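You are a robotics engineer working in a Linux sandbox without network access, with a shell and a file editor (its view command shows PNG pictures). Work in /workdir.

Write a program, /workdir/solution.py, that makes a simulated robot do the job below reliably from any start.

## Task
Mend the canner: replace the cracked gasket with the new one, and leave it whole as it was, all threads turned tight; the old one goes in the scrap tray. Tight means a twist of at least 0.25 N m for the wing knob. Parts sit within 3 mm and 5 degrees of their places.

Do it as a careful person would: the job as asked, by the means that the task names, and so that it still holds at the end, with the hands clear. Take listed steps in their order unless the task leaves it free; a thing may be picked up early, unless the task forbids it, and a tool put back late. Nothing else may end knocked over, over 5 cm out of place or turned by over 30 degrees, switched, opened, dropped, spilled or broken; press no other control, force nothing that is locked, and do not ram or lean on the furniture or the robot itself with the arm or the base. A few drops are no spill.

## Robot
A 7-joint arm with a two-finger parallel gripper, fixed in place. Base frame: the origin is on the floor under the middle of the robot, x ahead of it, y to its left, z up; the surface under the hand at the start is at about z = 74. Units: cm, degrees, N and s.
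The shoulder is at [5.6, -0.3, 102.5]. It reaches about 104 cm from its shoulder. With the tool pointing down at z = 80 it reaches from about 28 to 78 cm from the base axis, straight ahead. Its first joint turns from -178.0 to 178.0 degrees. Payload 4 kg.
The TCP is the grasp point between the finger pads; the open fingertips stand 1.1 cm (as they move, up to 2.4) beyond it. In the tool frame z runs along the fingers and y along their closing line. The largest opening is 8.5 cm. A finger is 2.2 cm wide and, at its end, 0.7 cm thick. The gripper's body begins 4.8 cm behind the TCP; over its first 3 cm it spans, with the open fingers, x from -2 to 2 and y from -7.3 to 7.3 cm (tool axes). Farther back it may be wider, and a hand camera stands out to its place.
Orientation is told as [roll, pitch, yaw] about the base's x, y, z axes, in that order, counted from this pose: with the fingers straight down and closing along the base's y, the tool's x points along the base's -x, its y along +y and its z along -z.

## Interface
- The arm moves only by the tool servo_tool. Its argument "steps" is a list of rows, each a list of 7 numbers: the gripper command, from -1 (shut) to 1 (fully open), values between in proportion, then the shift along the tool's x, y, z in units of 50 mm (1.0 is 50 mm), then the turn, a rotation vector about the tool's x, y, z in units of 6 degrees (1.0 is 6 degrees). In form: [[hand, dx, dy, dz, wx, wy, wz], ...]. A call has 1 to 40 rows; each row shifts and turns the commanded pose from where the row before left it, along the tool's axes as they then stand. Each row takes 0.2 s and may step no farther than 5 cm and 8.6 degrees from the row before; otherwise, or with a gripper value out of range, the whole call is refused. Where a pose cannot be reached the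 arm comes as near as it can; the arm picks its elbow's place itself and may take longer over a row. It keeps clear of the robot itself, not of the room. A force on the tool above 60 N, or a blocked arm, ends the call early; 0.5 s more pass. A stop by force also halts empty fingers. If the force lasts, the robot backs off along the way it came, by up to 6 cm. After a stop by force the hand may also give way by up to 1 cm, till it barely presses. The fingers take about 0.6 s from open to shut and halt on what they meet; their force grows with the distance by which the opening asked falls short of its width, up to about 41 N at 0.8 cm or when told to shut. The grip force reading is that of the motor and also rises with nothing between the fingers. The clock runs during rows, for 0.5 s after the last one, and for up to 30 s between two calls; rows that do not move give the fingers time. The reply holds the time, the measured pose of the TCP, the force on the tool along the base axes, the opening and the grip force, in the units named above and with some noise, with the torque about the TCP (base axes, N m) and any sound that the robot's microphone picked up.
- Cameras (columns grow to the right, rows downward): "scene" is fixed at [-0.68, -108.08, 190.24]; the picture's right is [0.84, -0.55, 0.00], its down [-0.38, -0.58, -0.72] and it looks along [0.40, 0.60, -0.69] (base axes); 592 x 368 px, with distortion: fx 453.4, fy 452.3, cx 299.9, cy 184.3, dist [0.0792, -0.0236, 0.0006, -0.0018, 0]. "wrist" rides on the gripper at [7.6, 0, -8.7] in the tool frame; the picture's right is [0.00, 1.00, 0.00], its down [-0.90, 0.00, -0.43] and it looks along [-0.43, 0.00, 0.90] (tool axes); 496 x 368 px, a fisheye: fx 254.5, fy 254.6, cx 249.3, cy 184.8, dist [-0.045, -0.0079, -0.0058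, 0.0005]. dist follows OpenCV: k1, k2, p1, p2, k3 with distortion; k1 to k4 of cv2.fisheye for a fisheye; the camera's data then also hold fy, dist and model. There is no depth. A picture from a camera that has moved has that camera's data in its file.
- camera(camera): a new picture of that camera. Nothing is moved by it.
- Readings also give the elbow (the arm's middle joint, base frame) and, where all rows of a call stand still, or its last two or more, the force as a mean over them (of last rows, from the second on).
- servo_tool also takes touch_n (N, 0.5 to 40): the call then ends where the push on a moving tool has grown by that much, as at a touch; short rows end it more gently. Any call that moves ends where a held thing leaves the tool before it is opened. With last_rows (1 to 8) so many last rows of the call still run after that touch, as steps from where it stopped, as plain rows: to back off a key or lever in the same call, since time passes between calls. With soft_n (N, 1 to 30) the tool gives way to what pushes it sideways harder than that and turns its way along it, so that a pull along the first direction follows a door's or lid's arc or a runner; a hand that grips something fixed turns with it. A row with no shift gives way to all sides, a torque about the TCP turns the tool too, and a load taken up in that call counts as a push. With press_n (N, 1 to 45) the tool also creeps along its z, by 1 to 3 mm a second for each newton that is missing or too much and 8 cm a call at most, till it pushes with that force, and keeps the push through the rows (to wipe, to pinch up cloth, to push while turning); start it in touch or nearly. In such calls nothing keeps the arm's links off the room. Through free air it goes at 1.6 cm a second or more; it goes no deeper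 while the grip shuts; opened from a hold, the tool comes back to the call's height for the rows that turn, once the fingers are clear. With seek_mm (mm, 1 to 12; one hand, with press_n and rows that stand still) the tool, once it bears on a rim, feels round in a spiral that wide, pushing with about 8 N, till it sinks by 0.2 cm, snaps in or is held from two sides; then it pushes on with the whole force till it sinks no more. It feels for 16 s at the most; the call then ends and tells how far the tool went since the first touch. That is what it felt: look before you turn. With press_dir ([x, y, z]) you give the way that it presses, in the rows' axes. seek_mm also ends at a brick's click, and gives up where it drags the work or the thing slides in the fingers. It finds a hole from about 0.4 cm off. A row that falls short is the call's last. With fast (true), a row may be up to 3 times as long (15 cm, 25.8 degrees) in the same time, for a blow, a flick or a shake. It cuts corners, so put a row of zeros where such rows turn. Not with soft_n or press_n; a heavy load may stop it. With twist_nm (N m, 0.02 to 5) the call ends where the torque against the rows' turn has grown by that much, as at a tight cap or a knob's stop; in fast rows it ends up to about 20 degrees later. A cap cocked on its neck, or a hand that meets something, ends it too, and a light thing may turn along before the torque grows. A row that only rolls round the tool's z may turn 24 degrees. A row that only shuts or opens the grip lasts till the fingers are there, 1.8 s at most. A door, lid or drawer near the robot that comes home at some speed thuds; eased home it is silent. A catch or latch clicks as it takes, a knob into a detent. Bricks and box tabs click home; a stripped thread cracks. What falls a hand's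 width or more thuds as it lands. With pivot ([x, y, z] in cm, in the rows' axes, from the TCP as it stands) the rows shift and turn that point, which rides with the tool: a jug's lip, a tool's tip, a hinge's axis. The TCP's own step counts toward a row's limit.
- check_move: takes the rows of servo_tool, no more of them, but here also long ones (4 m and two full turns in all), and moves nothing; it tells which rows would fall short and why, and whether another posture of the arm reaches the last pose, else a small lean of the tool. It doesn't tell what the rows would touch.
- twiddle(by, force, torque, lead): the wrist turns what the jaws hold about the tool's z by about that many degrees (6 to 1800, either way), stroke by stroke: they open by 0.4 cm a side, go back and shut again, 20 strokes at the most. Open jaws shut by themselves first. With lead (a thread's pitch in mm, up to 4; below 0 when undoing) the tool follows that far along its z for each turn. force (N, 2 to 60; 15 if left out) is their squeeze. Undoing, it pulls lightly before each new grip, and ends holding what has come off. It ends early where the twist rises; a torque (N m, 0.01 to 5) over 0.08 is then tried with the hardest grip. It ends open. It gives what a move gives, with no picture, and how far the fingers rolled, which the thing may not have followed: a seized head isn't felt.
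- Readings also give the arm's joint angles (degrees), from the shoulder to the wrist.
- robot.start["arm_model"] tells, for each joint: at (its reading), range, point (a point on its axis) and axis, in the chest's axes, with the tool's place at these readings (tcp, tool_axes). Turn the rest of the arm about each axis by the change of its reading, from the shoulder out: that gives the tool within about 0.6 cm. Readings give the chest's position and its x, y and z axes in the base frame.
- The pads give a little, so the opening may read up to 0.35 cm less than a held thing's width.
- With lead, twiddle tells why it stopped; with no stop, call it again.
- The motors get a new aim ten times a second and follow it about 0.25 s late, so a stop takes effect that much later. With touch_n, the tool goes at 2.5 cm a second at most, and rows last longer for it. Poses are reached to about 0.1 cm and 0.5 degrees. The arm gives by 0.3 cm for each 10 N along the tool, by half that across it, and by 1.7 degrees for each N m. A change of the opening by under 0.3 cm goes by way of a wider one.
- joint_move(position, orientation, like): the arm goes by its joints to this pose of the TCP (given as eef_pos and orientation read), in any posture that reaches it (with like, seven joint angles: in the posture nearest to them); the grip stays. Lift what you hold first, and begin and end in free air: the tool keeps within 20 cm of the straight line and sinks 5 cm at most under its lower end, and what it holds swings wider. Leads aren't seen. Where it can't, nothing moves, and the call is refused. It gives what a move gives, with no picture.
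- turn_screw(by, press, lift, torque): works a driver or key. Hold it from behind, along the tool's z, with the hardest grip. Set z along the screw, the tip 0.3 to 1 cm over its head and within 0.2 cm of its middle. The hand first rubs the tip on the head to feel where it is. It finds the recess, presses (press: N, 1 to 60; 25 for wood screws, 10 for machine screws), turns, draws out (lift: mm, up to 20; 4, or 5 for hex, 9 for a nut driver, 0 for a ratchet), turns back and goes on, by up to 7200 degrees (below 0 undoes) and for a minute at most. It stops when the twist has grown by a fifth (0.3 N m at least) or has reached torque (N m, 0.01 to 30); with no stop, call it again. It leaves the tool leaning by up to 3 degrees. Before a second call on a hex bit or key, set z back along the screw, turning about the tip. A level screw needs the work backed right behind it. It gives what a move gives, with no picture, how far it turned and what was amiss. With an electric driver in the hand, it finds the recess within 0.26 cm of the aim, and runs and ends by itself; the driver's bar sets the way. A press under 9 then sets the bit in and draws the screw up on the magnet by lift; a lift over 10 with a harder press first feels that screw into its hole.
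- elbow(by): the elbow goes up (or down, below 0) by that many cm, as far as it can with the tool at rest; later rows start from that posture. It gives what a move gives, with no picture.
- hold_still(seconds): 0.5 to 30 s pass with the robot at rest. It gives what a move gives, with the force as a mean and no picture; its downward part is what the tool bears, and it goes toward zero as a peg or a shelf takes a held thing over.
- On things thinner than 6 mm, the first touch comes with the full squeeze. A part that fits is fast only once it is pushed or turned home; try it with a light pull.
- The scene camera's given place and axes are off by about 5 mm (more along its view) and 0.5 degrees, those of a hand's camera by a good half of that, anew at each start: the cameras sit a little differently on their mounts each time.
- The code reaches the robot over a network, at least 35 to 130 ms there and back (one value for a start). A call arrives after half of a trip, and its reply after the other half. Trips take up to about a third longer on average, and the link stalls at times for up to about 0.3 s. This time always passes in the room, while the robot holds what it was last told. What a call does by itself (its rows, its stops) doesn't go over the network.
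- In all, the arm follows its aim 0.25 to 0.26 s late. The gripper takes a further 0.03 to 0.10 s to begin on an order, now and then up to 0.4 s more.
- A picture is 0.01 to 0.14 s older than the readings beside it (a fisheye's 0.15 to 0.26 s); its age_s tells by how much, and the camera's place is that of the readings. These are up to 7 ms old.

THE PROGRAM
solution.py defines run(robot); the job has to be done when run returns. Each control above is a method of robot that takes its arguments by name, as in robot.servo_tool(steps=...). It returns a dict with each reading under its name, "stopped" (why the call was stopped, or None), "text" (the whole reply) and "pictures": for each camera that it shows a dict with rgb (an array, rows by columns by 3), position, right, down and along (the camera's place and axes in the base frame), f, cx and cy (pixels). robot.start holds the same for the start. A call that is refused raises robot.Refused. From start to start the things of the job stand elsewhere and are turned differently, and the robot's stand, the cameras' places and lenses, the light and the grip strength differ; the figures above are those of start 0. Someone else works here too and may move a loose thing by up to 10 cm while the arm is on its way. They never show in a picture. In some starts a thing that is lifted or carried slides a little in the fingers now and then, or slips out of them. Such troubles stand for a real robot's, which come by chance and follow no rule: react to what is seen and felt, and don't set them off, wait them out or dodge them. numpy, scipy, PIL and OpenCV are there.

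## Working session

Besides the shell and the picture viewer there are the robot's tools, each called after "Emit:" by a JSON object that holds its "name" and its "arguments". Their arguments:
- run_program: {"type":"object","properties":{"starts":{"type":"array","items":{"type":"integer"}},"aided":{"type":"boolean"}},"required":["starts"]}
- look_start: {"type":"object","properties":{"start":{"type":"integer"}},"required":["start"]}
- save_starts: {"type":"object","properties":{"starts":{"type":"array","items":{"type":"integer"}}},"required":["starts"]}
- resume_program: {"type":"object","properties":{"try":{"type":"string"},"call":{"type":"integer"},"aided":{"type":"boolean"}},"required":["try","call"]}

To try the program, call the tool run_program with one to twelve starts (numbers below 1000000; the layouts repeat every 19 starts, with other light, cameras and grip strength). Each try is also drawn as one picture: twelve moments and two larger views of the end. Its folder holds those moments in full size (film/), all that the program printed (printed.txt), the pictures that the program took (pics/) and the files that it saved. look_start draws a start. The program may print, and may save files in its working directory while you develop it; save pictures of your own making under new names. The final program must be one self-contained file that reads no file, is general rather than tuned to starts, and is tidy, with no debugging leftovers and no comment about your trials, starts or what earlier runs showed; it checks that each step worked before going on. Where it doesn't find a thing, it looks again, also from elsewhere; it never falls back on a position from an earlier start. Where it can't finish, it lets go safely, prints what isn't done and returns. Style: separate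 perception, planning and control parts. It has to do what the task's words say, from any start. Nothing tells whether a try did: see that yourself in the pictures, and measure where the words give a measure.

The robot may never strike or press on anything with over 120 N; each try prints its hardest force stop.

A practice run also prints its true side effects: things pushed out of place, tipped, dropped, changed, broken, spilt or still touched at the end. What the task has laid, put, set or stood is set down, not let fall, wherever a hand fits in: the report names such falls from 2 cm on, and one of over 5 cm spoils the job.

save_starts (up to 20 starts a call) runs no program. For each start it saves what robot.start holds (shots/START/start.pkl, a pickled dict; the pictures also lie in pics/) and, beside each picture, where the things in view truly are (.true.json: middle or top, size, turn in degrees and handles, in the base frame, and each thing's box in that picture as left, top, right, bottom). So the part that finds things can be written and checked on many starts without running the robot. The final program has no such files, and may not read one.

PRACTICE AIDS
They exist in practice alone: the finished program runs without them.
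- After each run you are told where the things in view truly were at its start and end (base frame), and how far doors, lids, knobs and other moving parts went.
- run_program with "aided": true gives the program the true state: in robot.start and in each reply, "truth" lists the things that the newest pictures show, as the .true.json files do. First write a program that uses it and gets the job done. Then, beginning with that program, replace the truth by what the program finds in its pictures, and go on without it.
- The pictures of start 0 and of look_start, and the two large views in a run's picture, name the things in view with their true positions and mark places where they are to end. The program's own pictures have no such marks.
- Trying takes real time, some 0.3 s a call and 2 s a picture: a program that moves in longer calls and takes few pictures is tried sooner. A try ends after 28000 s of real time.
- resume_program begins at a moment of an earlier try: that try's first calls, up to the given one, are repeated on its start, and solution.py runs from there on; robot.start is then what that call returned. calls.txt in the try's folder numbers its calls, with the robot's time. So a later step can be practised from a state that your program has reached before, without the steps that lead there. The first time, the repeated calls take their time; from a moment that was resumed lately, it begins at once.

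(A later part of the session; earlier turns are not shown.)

```bash
cd /workdir && cat src/d_things.py
```

```text
# =============================================================================
# Perception: what the things of the job look like
# =============================================================================

def about_studs(points):
    """The same points at each stud; x counts outward from the stud."""
    points = np.asarray(points, float) + [STUD_CIRCLE, 0, 0]
    return np.vstack([placed(pose_at((0, 0), 0, a), points) for a in STUD_ANGLES])


def between_lugs(points, margin):
    distance = np.min([np.abs(wrap(bearing(points) - a)) for a in STUD_ANGLES], axis=0)
    return points[distance > margin]


def lug_outline(radius, taper, z):
    """Points and normals of three tapered, round-ended lugs."""
    normals = heading(np.linspace(taper - 90, 90 - taper, 15))
    points = radius * normals
    for side, length in itertools.product((-1, 1), (0.3, 0.6, 0.9, 1.2, 1.5)):
        normal = heading(side * (90 - taper))
        points = np.vstack([points, radius * normal + length * heading(side * (180 - taper))])
        normals = np.vstack([normals, normal])
    return about_studs(points + z * UP), about_studs(normals) - about_studs(0 * normals)


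def lid_outline():
    rim = between_lugs(circle(FLANGE_RADIUS, FLANGE_HEIGHT, 120), 13)
    points, normals = lug_outline(1.5, 15.0, FLANGE_HEIGHT)
    return Outline(np.vstack([rim, points]), np.vstack([heading(bearing(rim)), normals]), None)


def lugged_pattern(radius, z):
    beside_lugs = [(0, 2.9, z), (0, -2.9, z), (2.3, 0, z), (1.6, 1.9, z), (1.6, -1.9, z)]
    return [Patch("blue", circle(radius - 0.7, z, 60), -1.0),
            Patch("blue", between_lugs(circle(radius + 1.0, z, 60), 16), 1.0),
            Patch("blue", about_studs(circle(0.9, z, 8)), -0.7),
            Patch("blue", about_studs(beside_lugs), 0.4)]


def ring_pattern(name):
    return [Patch(name, circle(RING_RADIUS + offset, 0.7 * RING_HEIGHT, 90), weight)
            for offset, weight in ((0, 1.0), (1.7, -0.5), (-1.7, -0.5))]


def square(half, z, count):
    """Points along the sides of a square, short of its corners, and their outward normals."""
    side = box((half,), np.linspace(-0.8, 0.8, count) * half, (z,))
    turns = [pose_at((0, 0), 0, a) for a in (0, 90, 180, 270)]
    return np.vstack([placed(t, side) for t in turns]), np.repeat(heading([t[3] for t in turns]), count, axis=0)


def knob_shapes():
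    """The hub and the two wings."""
    hub = np.vstack([circle(HUB_RADIUS, z, 16) for z in (0, HUB_HEIGHT)])
    profile = ((0.8, 0.1), (1.7, 0.4), (2.46, 1.35), (2.46, 2.45), (2.2, 2.73), (1.45, 2.6), (0.85, 1.35))
    wing = np.array([(x, y, z) for x, z in profile for y in (-0.24, 0.24)])
    return [hub, wing, wing * [-1, 1, 1]]


def filled(shape, spacing):
    """Points spread through a convex shape, its corners among them."""
    points = np.linspace(shape[:, None], shape, 13).reshape(-1, 3)
    return points[np.unique(np.round(points / spacing), axis=0, return_index=True)[1]]


LID_OUTLINE = lid_outline()
POT_OUTLINE = Outline(*lug_outline(1.37, 17.7, 0.0), None)
RING_OUTLINE = Outline(np.vstack([circle(r, RING_HEIGHT, 120) for r in (RING_OUTER, RING_INNER)]),
                       np.vstack([circle(r, 0, 120) for r in (1, -1)]), RING_HEIGHT)
TRAY_OUTLINE = Outline(*square(TRAY_HALF, TRAY_HEIGHT, 20), TRAY_HEIGHT)
KNOB_SHAPES, KNOB_BORE = knob_shapes(), circle(BORE_RADIUS, 0.0, 16)
KNOB_POINTS = np.vstack([filled(shape, 0.15) for shape in KNOB_SHAPES])
KNOB_MOVES = np.diag([0.2, 0.2, 0.2, 6.0, 6.0, 6.0])
COLOURS = {"new gasket": "red", "old gasket": "grey"}

LID_PATTERN = lugged_pattern(FLANGE_RADIUS, FLANGE_HEIGHT) + [
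    Patch("dark", box(np.linspace(-4, 4, 9), (-0.5, 0.5), (HANDLE_HEIGHT,)), 0.7),
    Patch("metal", box(np.linspace(-4, 4, 9), (-5, -7), (2.0,)), 0.4)]
POT_PATTERN = lugged_pattern(POT_RADIUS, 0.0)
TRAY_PATTERN = [Patch("yellow", square(TRAY_HALF + offset, TRAY_HEIGHT / 2, 15)[0], weight)
                for offset, weight in ((-1.2, 1.0), (-7.0, 0.5), (1.4, -1.0))]
KNOB_PATTERN = [Patch("knob", np.vstack([circle(r, HUB_HEIGHT, 8) for r in (0.4, 0.8)]), 1.0),
                Patch("knob", circle(3.6, HUB_HEIGHT, 24), -1.0)]
HANDLE_BAR = box((-5.5, 5.5), (-1.1, 1.1), (HANDLE_HEIGHT - 1.6, HANDLE_HEIGHT))

# How a knob may come to rest: its tilt, its turn about its own axis and the height of its middle.
KNOB_RESTS = [(0, 0, 1.4), (90, 21, 1.15), (90, -21, 1.15), (121, 0, 1.0), (0, 0, 2.3),
              (37, 0, 1.8), (37, 60, 1.8), (37, 120, 1.8)]


def grain_of(image):
    """The direction of the edges, as a doubled angle's cosine and sine, each times the squared slope; and that."""
    x, y = cv2.Sobel(image, cv2.CV_32F, 1, 0, scale=1 / 8), cv2.Sobel(image, cv2.CV_32F, 0, 1, scale=1 / 8)
    return np.array([x * x - y * y, 2 * x * y, x * x + y * y])


class Window:
    """The part of a view around a point, at a set scale, for comparing with a thing's silhouette."""

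    SIZE = (240, 240)

    def __init__(self, view, middle, radius):
        span = radius * view.focal[0] / np.linalg.norm(middle - view.place)
        self.view, self.zoom, self.corner = view, self.SIZE[0] / 2 / span, view.project(middle) - span
        warp = self.zoom * np.column_stack([np.eye(2), -self.corner])
        self.clear, colour, rgb = (cv2.warpAffine(image, warp, self.SIZE, borderMode=cv2.BORDER_REPLICATE)
                                   for image in (view.clear, view.map("knob"), view.map("rgb")))
        self.colour = colour * self.clear
        r, g, b = cv2.split(np.log(cv2.GaussianBlur(rgb, (0, 0), 1.2) + 10))
        grain = grain_of(g) + grain_of(2 * (b - r))
        self.grain = grain[:2] * self.clear / (grain[2] + 0.001)

    def draw(self, pose, shapes):
        """The shapes' mask, cut out with a margin, and the rows and columns that it covers."""
        mask = self.view.silhouette([placed(pose, s) for s in shapes], self.corner, self.SIZE, self.zoom)
        x, y, width, height = cv2.boundingRect(mask)
        part = np.s_[max(y - 7, 0):y + height + 7, max(x - 7, 0):x + width + 7]
        return mask[part], part

    def edges(self, mask, part):
        """How well the picture's edges run along a mask's border, be it lighter or darker inside."""
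        border = grain_of(cv2.GaussianBlur(mask.astype(np.float32), (0, 0), 1.0))
        length = np.sqrt(border[2])
        agreement = (border[:2] * self.grain[:, part[0], part[1]]).sum(axis=0) / (length + 1e-6)
        return agreement.sum() / max((length * self.clear[part]).sum(), 0.4 * length.sum(), 1)

    def knob_match(self, pose):
        """How well a knob at this pose accounts for the colours and edges (at most 1)."""
        mask, part = self.draw(pose, KNOB_SHAPES)
        inside, halo = mask > 0, cv2.dilate(mask, np.ones((13, 13), np.uint8)) > mask
        area = max(self.clear[part][inside].sum(), 0.4 * inside.sum(), 1)
        colour = (self.colour[part][inside].sum() - self.colour[part][halo].sum()) / area
        from_above = (self.view.place - pose[:3]) @ axes_of(pose)[:, 2] > 0
        bore = self.edges(*self.draw(pose, [KNOB_BORE + from_above * HUB_HEIGHT * UP]))
        return 0.2 * colour + 0.6 * self.edges(mask, part) + 0.2 * bore


def middle_of(knob):
    return placed(knob, KNOB_HEIGHT / 2 * UP)


def fit_knob(views, guesses, moves, count=3):
    """Improves the best few guesses by ever smaller moves (a shift, and a turn about the knob's middle).

    Returns the best pose and its match.
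    """
    windows = [Window(view, np.mean([middle_of(guess) for guess in guesses], axis=0), 5.0) for view in views]

    def match(pose):
        return np.mean([window.knob_match(pose) for window in windows])

    def improved(pose):
        best = match(pose)
        for scale, move, sign in itertools.product((1, 1, 0.5, 0.5, 0.25, 0.25, 0.12), moves, (1, -1)):
            for _ in range(4):
                trial = twisted(pose, middle_of(pose), sign * scale * move[3:], sign * scale * move[:3])
                score = match(trial)
                if score <= best:
                    break
                pose, best = trial, score
        return pose, best

    likely = sorted(guesses, key=windows[0].knob_match)[-30 * count:]
    return max(map(improved, sorted(likely, key=match)[-count:]), key=lambda found: found[1])


def shifted_about(poses, reach, step):
    offsets = np.arange(-reach, reach + 0.01, step)
    return [pose + shift for shift in np.pad(box(offsets, offsets, (0,)), ((0, 0), (0, 3))) for pose in poses]


def fit_upright_knob(view, place, doubt):
    """The pose of a knob that stands within doubt of a place, turned any way."""
    poses = [pose_at(place, place[2], yaw) for yaw in range(0, 180, 10)]
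    return fit_knob([view], shifted_about(poses, doubt, 0.3), KNOB_MOVES[[0, 1, 5]])


def fit_resting_knob(views, place):
    """The pose of a knob that stands, lies or leans near a place."""
    poses = []
    for tilt, spin, height in KNOB_RESTS:
        for yaw in range(0, 360 if tilt else 180, 15):
            axes = rotation(yaw * UP) @ rotation([tilt, 0, 0]) @ rotation(spin * UP)
            poses.append(pose_of(place[:3] + height * UP - KNOB_HEIGHT / 2 * axes[:, 2], axes, 0))
    return fit_knob(views, shifted_about(poses, 1.0, 0.5), KNOB_MOVES, count=8)


# =============================================================================
# Perception: where the things are. Each finder returns a pose, or None.
# =============================================================================

# A level on which a knob may lie: its height, a test of places, and convex shapes that may hide the knob.
Ground = namedtuple("Ground", "z possible cover")


def search_levels(views, pattern, near, reach, levels, yaws=(0,)):
    cell = 0.4 if reach < 20 else 0.6
    return max((search(views, pattern, z, near, reach, yaws, cell) for z in levels), key=lambda found: found[1])


def handle_match(views, lid):
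    middle = placed(lid, [HANDLE_HEIGHT * UP])
    windows = [Window(view, middle[0], 8.0) for view in views if view.shows(middle)[0]]
    return sum(window.edges(*window.draw(lid, [HANDLE_BAR])) for window in windows)


def find_lid(views, near, reach, levels=(LID_SEAT, TABLE)):
    """The outline repeats with each lug; the handle tells which way the lid is turned."""
    guess, score = search_levels(views, LID_PATTERN, near, reach, levels, near[3] + np.arange(-180, 180, 5))
    if score < 0.42:
        return None
    fit = fit_level_or_leaning(views, LID_OUTLINE, metal_edge, guess, (1, 1, 1, 4, 3, 3), (1.2, 0.9, 0.6, 0.4, 0.25))
    pose = max((turned(fit.pose, angle) for angle in (0, 120, -120)), key=partial(handle_match, views))
    return unwound(pose, near[3]) if fit.support > 0.25 else None


def find_open_pot(views, near, reach):
    guess, score = search_levels(views, POT_PATTERN, near, reach, (RIM,), near[3] + np.arange(-56, 57, 4))
    if score < 0.45:
        return None
    fit = fit_outline(views, POT_OUTLINE, metal_edge, guess, (1, 1, 0, 4, 0, 0), (0.8, 0.5, 0.3, 0.2))
    return fit.pose if fit.support > 0.3 else None


def find_gasket(colour, views, near, reach, levels=(TABLE, RIM)):
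    guess, score = search_levels(views, ring_pattern(colour), near, reach, levels)
    if score < 0.4:
        return None
    fit = fit_outline(views, RING_OUTLINE, class_edge(colour), guess, (1, 1, 0, 0, 0, 0))
    return fit.pose if fit.support > 0.25 else None


def find_old_gasket(views, near, reach):
    """Grey on grey doesn't show: a gasket that was on the pot and isn't seen elsewhere is taken to lie on it."""
    pose = find_gasket(COLOURS["old gasket"], views, near, reach, (TABLE,))
    return find_open_pot(views, near, reach) if pose is None and near[2] > RIM - 1 else pose


def find_tray(views, near, reach):
    guess, score = search_levels(views, TRAY_PATTERN, near, reach, (TABLE,), np.arange(0, 90, 6))
    if score < 0.45:
        return None
    fit = fit_outline(views, TRAY_OUTLINE, class_edge("yellow"), guess, (1, 1, 0, 4, 0, 0), (1.2, 0.7, 0.4))
    return fit.pose if fit.support > 0.25 else guess


def knob_like_places(views, near, reach, ground):
    """Yields places where something like a knob shows, each with its score and the nearest views of it."""
    views, tried = [view.without(ground.cover) for view in views], []

    def untried(places):
        return np.all([ground.possible(places)] + [gap(places, place) > 2.5 for place in tried], axis=0)

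    for _ in range(4):
        place, score = search(views, KNOB_PATTERN, ground.z, near, reach, cell=0.25, possible=untried)
        if score < 0.45:
            return
        tried.append(place)
        showing = [view for view in views if view.shows(placed(place, [HUB_HEIGHT * UP]))[0]]
        if showing:
            yield score, place, sorted(showing, key=lambda view: gap(view.place, place))[:3]


def find_loose_knob(views, near, reach, grounds):
    candidates = [found for ground in grounds for found in knob_like_places(views, near, reach, ground)]
    for _, place, showing in sorted(candidates, key=lambda found: -found[0])[:5]:
        pose, match = fit_resting_knob(showing, place)
        if match > 0.43:
            if tilt_of(pose) < 10:
                pose = pose_at(pose, pose[2], pose[3])
            clearance = placed(pose, KNOB_POINTS)[:, 2].min() - place[2]
            return raised(pose, -clearance) if clearance < 0.5 else pose
    return None


def find_standing_knob(view, place, doubt):
    pose, match = fit_upright_knob(view, place, doubt)
    return pose if match > 0.42 else None


def find_held_knob(view, expected):
    along_pads = np.concatenate([axes_of(view.hand)[:, 0], np.zeros(3)])
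    square_on = turned(expected, wrap(view.hand[3] - expected[3], 180))
    guesses = [turned(square_on + shift * along_pads, skew)
               for shift in np.linspace(-0.9, 0.9, 13) for skew in range(-24, 25, 8)]
    pose, match = fit_knob([view], guesses, [0.15 * along_pads, KNOB_MOVES[5]])
    return turned(pose, expected[3] - pose[3]) if match > 0.38 else None


def find_held(name, view, expected):
    """The pose of the thing in the fingers."""
    if name in KNOBS:
        return find_held_knob(view, expected)
    if name in COLOURS:
        fit = fit_level_or_leaning([view], RING_OUTLINE, class_edge(COLOURS[name]), expected, (0.5, 0.5, 0.2, 0, 2, 2))
    else:
        fit = fit_outline([view], LID_OUTLINE, metal_edge, expected, (0.5, 0.5, 0.2, 1, 1, 1), (0.9, 0.6, 0.4, 0.25))
    return fit.pose if fit.support > 0.3 else None


def calibrate_camera(views, lid):
    """Fits the camera's mount to views of the lid from several sides. Returns the lid's pose."""
    return fit_outline(views, LID_OUTLINE, metal_edge, lid, (1, 1, 0, 4, 0, 0), (0.9, 0.7, 0.5, 0.3, 0.2, 0.2),
                       np.array([0.3, 0.3, 0.3, 0.4, 0.4, 0.4])).pose


def hull_of(mask):
    hull = cv2.convexHull(cv2.findNonZero(mask.astype(np.uint8)))
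    return cv2.fillConvexPoly(np.zeros(mask.shape, np.uint8), hull, 1)


def opened(mask, size):
    """The mask without its parts that are narrower than size."""
    return cv2.morphologyEx(mask.astype(np.uint8), cv2.MORPH_OPEN, np.ones((size, size), np.uint8))


def bare_table(views, grid, canner, flat_things, before):
    """Which points of a 1 cm grid are table top with nothing on it but the things of the job.

    flat_things lists the discs (x, y, radius) that they cover. What the canner hides is as it was before.
    """
    points = grid + TABLE * UP
    body = placed(canner, np.vstack([circle(r, z, 24) for r, z in ((12.5, -RIM_HEIGHT), (16, -4), (16, 5), (9, 10))]))
    shown = np.array([v.sample(v.clear, points) > 0.5 for v in views])
    hidden = np.array([v.sample(v.silhouette([body]), points) > 0 for v in views])
    blue = (shown & np.array([v.sample(v.map("blue"), points) > 0.4 for v in views])).any(axis=0)
    bare = blue | (before & shown.any(axis=0) & (hidden | ~shown).all(axis=0))
    for x, y, radius in flat_things:
        bare |= gap(grid, (x, y)) < radius + 1.5
    bare = opened(cv2.morphologyEx(bare.astype(np.uint8), cv2.MORPH_CLOSE, np.ones((3, 3), np.uint8)), 7)
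    _, parts, sizes, _ = cv2.connectedComponentsWithStats(bare, connectivity=4)
    bare = parts == 1 + sizes[1:, cv2.CC_STAT_AREA].argmax()
    return bare & (hull_of(opened(bare & blue, 3)) > 0)
```

```bash
cd /workdir && cat src/e_plan.py src/e_right.py
```

```text
# =============================================================================
# Planning: reach, free room, places and ways
# =============================================================================

SHOULDER = np.array([5.8, 0.0, 102.5])
ARM_REACH, WRIST_HEIGHT, NEAREST = 72.0, 30.0, 29.0
TALL = TABLE + 28       # what stands on the table and isn't part of the job may be this high
HIGH = TALL + 10        # from here up the empty hand may swing freely

# Things as sets of upright discs: x, y, radius, bottom and top in the thing's own frame.
LUG_PLACES = about_studs([[0, 0, 0]])[:, :2]
LID_DISCS = np.array([[0, 0, radius, 0, top] for radius, top in
                      ((FLANGE_RADIUS, FLANGE_HEIGHT), (10.0, 1.8), (9.3, 4), (8.3, HANDLE_HEIGHT))]
                     + [[x, y, 1.8, 0, FLANGE_HEIGHT] for x, y in LUG_PLACES])
POT_DISCS = np.array([[x, y, 2.5, -2, 5] for x, y in LUG_PLACES] + [[0, 0, POT_RADIUS, -RIM_HEIGHT, RING_HEIGHT]]
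                     + [[x, y, 2.6, -5, 0] for x, y, _ in box((-12, 12), (-2, 2), (0,))])
RING_DISCS = np.array([[0, 0, RING_OUTER, 0, RING_HEIGHT]])
KNOB_DISCS = np.array([[0, 0, WING_REACH, 0, KNOB_HEIGHT]])
TRAY_DISCS = np.array([[x, y, 3.2, 0, TRAY_HEIGHT] for x, y, _ in box(*[np.linspace(-10.8, 10.8, 5)] * 2, (0,))])
HAND_DISCS = np.array([[0, 0, 3.0, -2.4, 60], [0, 0, 5.2, 2.0, 60], [0, 5.3, 2.6, 4.5, 60],
                       [0, -5.3, 2.6, 4.5, 60], [-7.8, 0, 4.0, 6.5, 60]])
DISCS = dict(pot=POT_DISCS, lid=LID_DISCS, gasket=RING_DISCS, knob=KNOB_DISCS, tray=TRAY_DISCS, hand=HAND_DISCS)

# Finer shapes, for getting the fingers in between things.
BARE_STUDS = [[x, y, *size] for x, y in LUG_PLACES for size in ((1.6, -2, RING_HEIGHT), (0.5, 0, STUD_HEIGHT))]
TRAY_RIM = [[*point[:2] * min(1.25, (TRAY_HALF - 0.4) / np.abs(point).max()), 0.7, 0, TRAY_HEIGHT]
            for point in circle(TRAY_HALF + 0.7, 0, 120)]
FINE_DISCS = dict(DISCS, pot=np.vstack([BARE_STUDS, POT_DISCS[3:]]),
                  gasket=np.array([[x, y, 0.65, 0, RING_HEIGHT] for x, y, _ in circle(RING_RADIUS, 0, 80)]),
                  tray=np.vstack([TRAY_RIM, [0, 0, TRAY_HALF, 0, TRAY_FLOOR]]))


def azimuth(place):
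    return bearing(np.asarray(place)[..., :2] - SHOULDER[:2])


def facing(place, yaw, period=180, middle=180):
    """The equivalent yaw that is nearest to middle, counted from the arm's direction.

    At 180 the wrist joint is in the middle of its range and the camera on the far side of the hand.
    """
    wanted = azimuth(place) + middle
    return wanted + wrap(yaw - wanted, period)


def overreach(pose):
    return np.linalg.norm(placed(pose, WRIST_HEIGHT * UP) - SHOULDER) - ARM_REACH


def in_reach(pose):
    return overreach(pose) <= 0 and gap(pose, SHOULDER) >= NEAREST


def leaning_out(pose):
    """The pose with the fingers leaning outward just as much as the arm needs to reach it."""
    step = np.concatenate([np.zeros(4), 0.5 * heading(azimuth(pose) - 90)[:2]])
    for _ in range(60):
        if overreach(pose) <= 0:
            break
        pose = pose + step
    return pose


def discs_at(kind, poses, fine=False):
    """A thing's discs in the base frame, for one upright pose or an array of them."""
    own = (FINE_DISCS if fine else DISCS)[kind]
    poses = np.asarray(poses)[..., None, :]
    centres = poses[..., :3] + own[:, :1] * heading(poses[..., 3]) + own[:, 1:2] * heading(poses[..., 3] + 90)
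    radii = np.broadcast_to(own[:, 2:3], centres[..., 2:].shape)
    return np.concatenate([centres[..., :2], radii, centres[..., 2:] + own[:, 3:]], -1)


def line(start, end, stride=2.0):
    count = int(max(np.linalg.norm((end - start)[:3]) / stride, abs(end[3] - start[3]) / 10)) + 2
    return np.linspace(start, end, count)


def kind_of(name):
    """A "new gasket" is a gasket, and a "first knob" a knob."""
    return name.split()[-1]


def shortfall(value, wanted):
    return np.maximum(wanted - value, 0)


def excess(value, limit):
    return np.maximum(value - limit, 0)


class Scene:
    """The table top and the things on it, as they were last seen."""

    def __init__(self, grid, bare, things):
        """bare tells for each point of the 1 cm grid whether it is table with no stranger on it."""
        self.grid, self.bare, self.things = grid, bare, things
        kernel = np.ones((5, 5), np.uint8)
        strangers = cv2.dilate(opened(cv2.erode(hull_of(bare), kernel) & ~bare, 5), kernel) & ~bare
        self._footing, self._strangers = (cv2.distanceTransform(m.astype(np.uint8), cv2.DIST_L2, 0) - 0.5
                                          for m in (bare, 1 - strangers))

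    def imagining(self, changes):
        """A copy in which things stand elsewhere, or are gone (None)."""
        other = copy.copy(self)
        other.things = {name: pose for name, pose in {**self.things, **changes}.items() if pose is not None}
        return other

    def _read(self, layer, places):
        cells = np.round(np.asarray(places)[..., :2] - self.grid[0, 0, :2]).astype(int)
        cells = np.clip(cells, 0, np.array(layer.shape) - 1)
        return layer[cells[..., 0], cells[..., 1]]

    def footing(self, places):
        """How far the bare table extends round each place."""
        return self._read(self._footing, places)

    def to_strangers(self, places):
        return self._read(self._strangers, places)

    def room(self, kind, poses, skip=(), headroom=1.0):
        """The clearance of a thing at each of the poses from all but the skipped things."""
        own = discs_at(kind, poses)
        clear = np.where(own[..., 3] < TALL, self.to_strangers(own) - own[..., 2], 99.0)
        for name, pose in self.things.items():
            if name not in skip:
                other = discs_at(kind_of(name), pose)
                apart = gap(own[..., None, :], other) - own[..., 2:3] - other[:, 2]
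                level = (own[..., 3:4] < other[:, 4] + headroom) & (own[..., 4:5] + headroom > other[:, 3])
                clear = np.minimum(clear, np.where(level, apart, 99.0).min(axis=-1))
        return clear.min(axis=-1)

    def other_knobs(self, name):
        """The poses of the other two knobs; those that aren't loose are on their studs."""
        return [self.things.get(other, pose_at(stud, KNOB_SEAT))
                for other, stud in zip(KNOBS, studs_of(self.things["pot"])) if other != name]

    def grounds(self, name):
        """Where a loose knob may be: on the table, or on the rim of the lid."""
        pot, lid = self.things["pot"], self.things["lid"]

        def vacant(places, z):
            return np.all([(gap(places, knob) > 2.8) | (abs(knob[2] - z) > 6) for knob in self.other_knobs(name)], 0)

        def on_table(places):
            outside = np.minimum(gap(places, pot), gap(places, lid)) > POT_RADIUS + 0.6
            return vacant(places, TABLE) & outside & (self.footing(places) > 0)

        def on_lid(places):
            return vacant(places, lid[2]) & (np.abs(gap(places, lid) - FLANGE_RADIUS) < 3.2)

        canner = [np.vstack([circle(radius, z, 24) for z in heights]) + [x, y, 0]
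                  for kind in ("pot", "lid") for x, y, radius, *heights in discs_at(kind, self.things[kind], True)]
        return [Ground(TABLE, on_table, canner), Ground(lid[2] + FLANGE_HEIGHT, on_lid, [])]

    def places(self, z, yaws, distances, footing, spacing=2):
        """Upright poses over the table, within a range of distances from the shoulder."""
        points = self.grid[::spacing, ::spacing].reshape(-1, 3)
        distance = gap(points, SHOULDER)
        points = points[(distance >= distances[0]) & (distance <= distances[1]) & (self.footing(points) > footing)]
        return np.vstack([np.column_stack([points + z * UP, np.tile([yaw, 0, 0], (len(points), 1))]) for yaw in yaws])


def cheapest(poses, cost, fits):
    """The best of the fitting poses and its cost, or None at an infinite cost."""
    if not fits.any():
        return None, np.inf
    return poses[fits][cost[fits].argmin()], cost[fits].min()


def plan_rest(scene, name, yaws, near, spacing=1):
    """A free place on the table for the lid or a gasket, and its cost."""
    kind = kind_of(name)
    poses = scene.places(TABLE, yaws, (33, 66 if kind == "lid" else 72), 11.0, spacing)
    room = np.min([scene.room(kind, raised(poses, dz), (name,)) for dz in (0, RIM_HEIGHT - 1.5)], axis=0)
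    cost = (0.1 * gap(poses, near) + 0.03 * np.abs(poses[:, 3] - near[3]) + 3 * shortfall(room, 3.5)
            + 1.5 * shortfall(scene.footing(poses), 14) + excess(gap(poses, SHOULDER), 62))
    return cheapest(poses, cost, room > 1.0)


def plan_lid_rest(scene, spacing=1):
    pot = unwound(scene.things["pot"], scene.things["lid"][3])
    return plan_rest(scene, "lid", pot[3] + np.array([0, -30, 30, 60]), pot, spacing)


def plan_knob_rest(scene, name, near):
    """A free place on the table for a knob, with its wings turned so that the hand fits in."""
    poses = scene.places(TABLE, (0, 45, 90, 135), (31, 66), 4.5)
    poses[:, 3] = facing(poses, poses[:, 3])
    room = np.minimum(scene.room("knob", poses, (name,)), scene.room("hand", raised(poses, KNOB_GRIP), (name,)))
    cost = 0.15 * gap(poses, near) + 2 * shortfall(room, 4.5) + shortfall(scene.footing(poses), 10)
    return cheapest(poses, cost, room > 1.0)[0]


def plan_slide(scene, goal):
    """Poses along which the canner can be slid to the goal, or None."""
    start, own = scene.things["pot"], ("pot", "lid")
    needed = min(1.5, scene.room("pot", np.array([start, goal]), own).min() - 0.4)
    offsets = np.arange(-12, 13, 4)
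    for detour in sorted(box(offsets, offsets, (0,)), key=np.linalg.norm):
        via = (start + goal) / 2 + np.concatenate([detour, np.zeros(3)])
        poses = np.vstack([line(start, via), line(via, goal)])
        if (gap(via, SHOULDER) <= max(gap(start, SHOULDER), gap(goal, SHOULDER))
                and scene.footing(poses).min() > 9 and scene.room("pot", poses, own).min() >= needed):
            return [via, goal]
    return None


def plan_work_place(scene):
    """A pose of the canner at which the hand can turn all three knobs and that leaves room for the lid."""
    home = scene.things["pot"]
    poses = scene.places(RIM, home[3] + np.arange(-60, 61, 20), (38, 60), 13.5)
    studs = discs_at("pot", poses)[:, :3]
    farthest, nearest = gap(studs, SHOULDER).max(axis=1), gap(studs, SHOULDER).min(axis=1)
    room, sweep = scene.room("pot", poses, ("pot", "lid")), scene.to_strangers(studs).min(axis=1)
    cost = (0.3 * gap(poses, home) + 0.08 * np.abs(poses[:, 3] - home[3]) + 2 * excess(farthest, 63.5)
            + 2 * shortfall(room, 3) + shortfall(sweep, 14) + shortfall(nearest, 35))
    open_ = (farthest < 66.5) & (nearest > 31) & (room > 1.2) & (sweep > 12)
    best, best_cost = None, np.inf
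    while open_.any() and cost[open_].min() < best_cost:
        pose, own_cost = cheapest(poses, cost, open_)
        open_ &= (gap(poses, pose) > 2.1) | (np.abs(poses[:, 3] - pose[3]) > 21)
        total = own_cost + plan_lid_rest(scene.imagining({"pot": pose}), spacing=2)[1]
        if total < best_cost and plan_slide(scene, pose):
            best, best_cost = pose, total
    return best


def plan_gasket_rest(scene):
    """A place for the new gasket that leaves a work place for the canner, or None."""
    name = "new gasket"
    work = plan_work_place(scene.imagining({name: None}))
    if work is None:
        return None
    lid = plan_lid_rest(scene.imagining({name: None, "pot": work}))[0]
    reserved = {"work pot": work, "passing pot": (work + scene.things["pot"]) / 2, "resting lid": lid}
    return plan_rest(scene.imagining(reserved), name, (0,), scene.things[name])[0]


def ring_grips(scene, name, ring):
    """The ways of holding a gasket at a pose across its cord, as poses of the hand, and their costs."""
    angles, sides = box(np.arange(0, 360, 10), (90, -90), (0,)).T[:2]
    places = placed(ring, RING_RADIUS * heading(angles - ring[3])) + RING_GRIP * UP
    hands = np.column_stack([places, facing(places, angles + sides, 360), 0 * angles, 0 * angles])
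    under = [other for other in ("pot", "tray") if gap(scene.things[other], ring) < 6]
    room = scene.room("hand", hands, [name, *under], headroom=0)
    if "pot" in under:
        room = np.minimum(room, np.min([gap(hands, stud) for stud in studs_of(scene.things["pot"])], axis=0) - 5)
    if "tray" in under:
        room = np.minimum(room, 1.5 + np.abs(wrap(angles - scene.things["tray"][3], 90)) / 20)
    wrist, distance = np.abs(hands[:, 3] - azimuth(hands) - 180), gap(hands, SHOULDER)
    possible = np.array([in_reach(raised(hand, 3)) for hand in hands]) & (wrist < 125) & (room > 0.3)
    cost = (0.02 * wrist + 0.1 * excess(wrist, 80) + 2 * shortfall(room, 3)
            + 0.5 * shortfall(distance, 34) + 0.5 * excess(distance, 60))
    return hands, np.where(possible, cost, np.inf)


def plan_gasket_move(scene, name, goal):
    """The hand's pose for taking a gasket, and the gasket's pose when it is laid down at the goal."""
    ring = scene.things[name]
    (takes, take_cost), (puts, put_cost) = ring_grips(scene, name, ring), ring_grips(scene, name, goal)
    turn = puts[:, 3] - takes[:, 3:4]
    same_side = np.indices(turn.shape).sum(axis=0) % 2 == 0
    cost = np.where(same_side, take_cost[:, None] + put_cost + 0.01 * np.abs(turn), np.inf)
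    if np.isinf(cost.min()):
        raise Trouble(f"the hand can't get at the {name}")
    take, put = np.unravel_index(cost.argmin(), cost.shape)
    return takes[take], pose_at(goal, goal[2], ring[3] + turn[take, put])


def plan_escape(scene, name, pose):
    """The least level shift that takes a lifted thing out from under the pot's lugs and handles."""
    shifts = np.array(sorted(box(np.arange(-8, 9), np.arange(-8, 9), (0,)), key=np.linalg.norm))
    shifts = np.hstack([shifts, np.zeros_like(shifts)])
    room = np.min([scene.room(kind_of(name), raised(pose, z - pose[2]) + shifts, (name,), headroom=0.5)
                   for z in (pose[2], RIM - 1.5)], axis=0)
    return shifts[np.argmax(np.minimum(room, 1.5))]


def plan_knob_grip(scene, name):
    """The hand's pose for taking a knob by its hub, or None unless it stands on the table with room round it."""
    knob = scene.things[name]
    if tilt_of(knob) > 0 or knob[2] > TABLE + 0.1 or not NEAREST < gap(knob, SHOULDER) < 70:
        return None
    hands = np.array([pose_at(knob, TABLE + KNOB_GRIP, facing(knob, knob[3] + half, 360)) for half in (0, 180)])
    wrist = np.abs(hands[:, 3] - azimuth(knob) - 180)
    room = scene.room("hand", hands, (name,), headroom=0)
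    return cheapest(hands, 0.01 * wrist + 8 * shortfall(room, 1.0), (wrist < 140) & (room > 0))[0]


def plan_handle_grip(lids):
    """The hand's poses for taking the lid's handle through a series of poses, with the wrist at ease."""
    hands = np.array([[*placed(lid, LID_GRIP * UP), *lid[3:]] for lid in lids])
    options = [turned(hands, facing(hands[0], hands[0, 3] + half, 360) - hands[0, 3]) for half in (0, 180)]
    return min(options, key=lambda poses: np.abs(poses[:, 3] - azimuth(poses) - 180).max())


def plan_viewpoint(scene, place, z):
    """A pose of the hand over a place, at least so high, from which it can look with any yaw."""
    outward = max(NEAREST + 2 - gap(place, SHOULDER), 0) - excess(gap(place, SHOULDER), 70)
    for height in np.arange(z, max(z + 1, HIGH), 1.5):
        pose = pose_at(place[:3] + outward * heading(azimuth(place)), height, azimuth(place) + 180)
        if scene.room("hand", np.array([turned(pose, a) for a in (-90, 0, 90)]), headroom=2.0).min() > 1.0:
            break
    return pose


def plan_way(scene, start, end, load=None):
    """Poses that take the hand, and a load (name, pose at the start), over or round all things.

    The way goes up, across and down. Both ends are taken to be clear above.
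    """
    skip = () if load is None else (load[0],)
    sideways = np.concatenate([heading(bearing(end - start) + 90), np.zeros(3)])
    lowest = max(start[2], end[2])
    options = itertools.product(np.arange(lowest, max(lowest + 1, TALL + 12), 2.0), (0, -5, 5, -10, 10, -16, 16))
    for z, detour in sorted(options, key=lambda option: option[0] + 0.4 * abs(option[1])):
        first, last = raised(start, z - start[2]), raised(end, z - end[2])
        via = (first + last) / 2 + detour * sideways
        hands = np.vstack([line(first, via), line(via, last)])
        room = scene.room("hand", hands, skip, headroom=2.0).min()
        if load is not None:
            loads = np.array([carried(load[1], start, hand) for hand in hands])
            room = min(room, scene.room(kind_of(load[0]), loads, skip, headroom=2.0).min())
        if room > 1.5 and gap(hands, SHOULDER).min() >= min(NEAREST, gap(start, SHOULDER), gap(end, SHOULDER)) - 0.1:
            return [first, via, last, end] if detour else [first, last, end]
    raise Trouble("there is no free way for the hand")


# =============================================================================
# Planning: righting a knob that has fallen, or that the upright hand can't get at
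# =============================================================================

PITCH_RANGE = (-35, 60)     # of the hand, about its closing line; above 0 the camera comes on top
RIGHTS_ITSELF = 30          # a knob that is let go with less tilt falls upright
PAD_HALF_WIDTH, FINGER_PLAY = 1.1, 1.3
OVERHEAD = TALL + 5

Grip = namedtuple("Grip", "cost hand width")


def pitched(position, yaw, pitch):
    return np.array([*position[:3], yaw, *(pitch * heading(yaw + 90)[:2])])


def hand_spheres(opening):
    """The gripper, the camera and the wrist as spheres (x, y, z, radius) in the hand's frame."""
    half, tip = opening / 2, -fingertip_depth(opening)
    pad = box(np.linspace(-1, 1, 5) * PAD_HALF_WIDTH, (half, half + 0.7), (tip, tip + 1.2, tip + 2.4))
    side = np.vstack([np.pad(pad, ((0, 0), (0, 1))), [0, half + 0.6, tip + 3.4, 1.1], [0, half + 1.4, tip + 5, 1.7],
                      [0, 2.0, 7, 2.4], [0, 5.0, 7, 2.4]])
    return np.vstack([side, side * [1, -1, 1, 1], [-7.8, 0, 10, 4], [[0, 0, z, 5.2] for z in range(13, 34, 4)]])


class Obstacles:
    """All that a leaning hand has to keep clear of, but for the knob that it is after."""

    def __init__(self, scene, name):
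        things = [discs_at(kind_of(other), pose, True) for other, pose in scene.things.items() if other not in KNOBS]
        knobs = [discs_at("knob", knob) for knob in scene.other_knobs(name)]
        self.scene, self.discs = scene, np.vstack(things + knobs + [[0, 0, np.inf, 0, TABLE]])

    def allow(self, hand, opening):
        spheres = hand_spheres(opening)
        centres = placed(hand, spheres[:, :3])
        z = centres[:, 2:]
        apart = np.max([gap(centres[:, None], self.discs) - self.discs[:, 2],
                        z - self.discs[:, 4], self.discs[:, 3] - z], axis=0).min(axis=1)
        from_strangers = np.maximum(self.scene.to_strangers(centres), z[:, 0] - TALL)
        return (np.minimum(apart, from_strangers) >= spheres[:, 3]).all()

    def way_to(self, hand, width, slant):
        """Poses that lead down and then along the fingers, for the length slant, to the hand's pose; or None."""
        before = np.array([*placed(hand, slant * UP), *hand[3:]])
        way = [raised(before, shortfall(before[2], OVERHEAD)), before, hand]
        near_wrist = np.linalg.norm(placed(hand, WRIST_HEIGHT * UP) - SHOULDER) < NEAREST + 1
        if near_wrist or not (in_reach(hand) and in_reach(before) and self.allow(hand, width)):
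            return None
        poses = np.vstack([line(hand, before, 1.0), line(before, way[0], 3.0)])
        return way if all(self.allow(leaning_out(pose), width + FINGER_PLAY) for pose in poses) else None


def over_ground(hand, knob, width):
    """How far the lowest points of the knob and of the fingers are above the table."""
    fingertips = box((-PAD_HALF_WIDTH, PAD_HALF_WIDTH), (0,), (-fingertip_depth(width),))
    return placed(knob, KNOB_POINTS)[:, 2].min() - TABLE, placed(hand, fingertips)[:, 2].min() - TABLE


def righting(hand, knob, width):
    """The hand's pitch that brings a held knob nearest to upright, and how much it then lacks, in degrees."""
    x, _, z = axes_of(hand).T @ axes_of(knob)[:, 2]
    pitch = np.clip(np.degrees(np.arctan2(-x, z)), *PITCH_RANGE)
    end = pitched(hand, hand[3], pitch)
    righted = carried(knob, hand, end)
    knob_height, finger_height = over_ground(end, righted, width)
    return pitch, tilt_of(righted) + 60 * excess(knob_height, finger_height)


def pinch(points, along, tip):
    """How pads that are centred at x = along and end at z = tip would close on points along y.

    Returns the middle and the width of the hold, and a measure of how unsure it is; or None.
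    """
    depth = np.minimum(PAD_HALF_WIDTH - np.abs(points[:, 0] - along), points[:, 2] - tip)
    if depth.max() < 0.3:
        return None
    narrow, held, wide = (points[depth > margin] for margin in (0.2, 0, -0.2))
    low, high = held[:, 1].min(), held[:, 1].max()
    left, right = held[held[:, 1] < low + 0.08][:, ::2], held[held[:, 1] > high - 0.08][:, ::2]
    skew = gap(left[:, None], right).min() / max(high - low, 0.1)
    doubt = np.ptp(wide[:, 1]) - np.ptp(narrow[:, 1])
    return ((low + high) / 2, high - low, 3 * skew + 6 * doubt) if skew < 0.4 and doubt < 0.3 else None


def knob_grips(knob):
    """Yields the ways of holding a knob with the closing line level. Those that can stand it up cost less."""
    middle, points = middle_of(knob), placed(knob, KNOB_POINTS)
    for turn, pitch in itertools.product(range(0, 360, 15), (-35, -25, -12, 0, 12, 25, 35, 45)):
        frame = pitched(middle, facing(knob, bearing(axes_of(knob)[:, 0]) + turn, 360), pitch)
        wrist = abs(frame[3] - azimuth(knob) - 180)
        own, (rise, _, upright) = (points - middle) @ axes_of(frame), axes_of(frame)[2]
        for along, lift in itertools.product((-1.0, -0.5, 0, 0.5, 1.0), (0.05, 0.45, 0.9)):
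            tip = (points[:, 2].min() + lift - middle[2] - along * rise + PAD_HALF_WIDTH * abs(rise)) / upright
            hold = pinch(own, along, tip)
            if hold is not None and hold[1] > 1.5 and wrist < 145:
                across, width, unsure = hold
                hand = pitched(placed(frame, [along, across, tip + fingertip_depth(width)]), frame[3], pitch)
                final_pitch, lack = righting(hand, knob, width)
                effort = 0.1 * excess(lack, 12) + 0.01 * abs(final_pitch) if lack < RIGHTS_ITSELF else 8
                yield Grip(unsure + effort + 0.015 * abs(pitch) + 0.004 * wrist, hand, width)


def plan_awkward_grip(scene, name, failed):
    """The hand's way to the best grip at a knob that isn't like the failed ones, and the width of the hold."""
    obstacles = Obstacles(scene, name)

    def cost(grip):
        return grip.cost + 3 * sum(np.linalg.norm((grip.hand - hand)[3:]) < 20 for hand in failed)

    for grip in sorted(knob_grips(scene.things[name]), key=cost):
        for slant in (4.5, 15):
            way = obstacles.way_to(grip.hand, grip.width, slant)
            if way is not None:
                return way, grip.width
    raise Trouble(f"the hand can't get at the {name}")


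def plan_righting(scene, name, knob, hand, width):
    """The hand's way for setting a held knob on a free part of the table.

    It comes to stand if the hand can pitch far enough. If not, it is laid sideways to the arm, for a better grip.
    """
    pitch, lack = righting(hand, knob, width)
    turns = (0, 25, -25)
    if lack >= RIGHTS_ITSELF:
        pitch, top = hand[4:] @ heading(hand[3] + 90)[:2], bearing(axes_of(knob)[:, 2]) - hand[3] + 180
        turns = sorted(range(-120, 121, 30), key=lambda turn: abs(abs(wrap(top + turn)) - 80))[:3]
    places = scene.places(TABLE, (0,), (40, 66), 6.0)
    room = scene.room("knob", places, (name,))
    cost = 0.05 * gap(places, knob) + shortfall(room, 9) + shortfall(scene.footing(places), 12)
    obstacles = Obstacles(scene, name)
    for index in np.argsort(cost):
        for turn in turns:
            end = pitched(places[index], azimuth(places[index]) + 180 + turn, pitch)
            end = raised(end, 0.1 - min(over_ground(end, carried(knob, hand, end), width)))
            way = obstacles.way_to(end, width, 0) if room[index] > 3 else None
            if way is not None:
                return way
    raise Trouble(f"there is no room for the {name}")
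```

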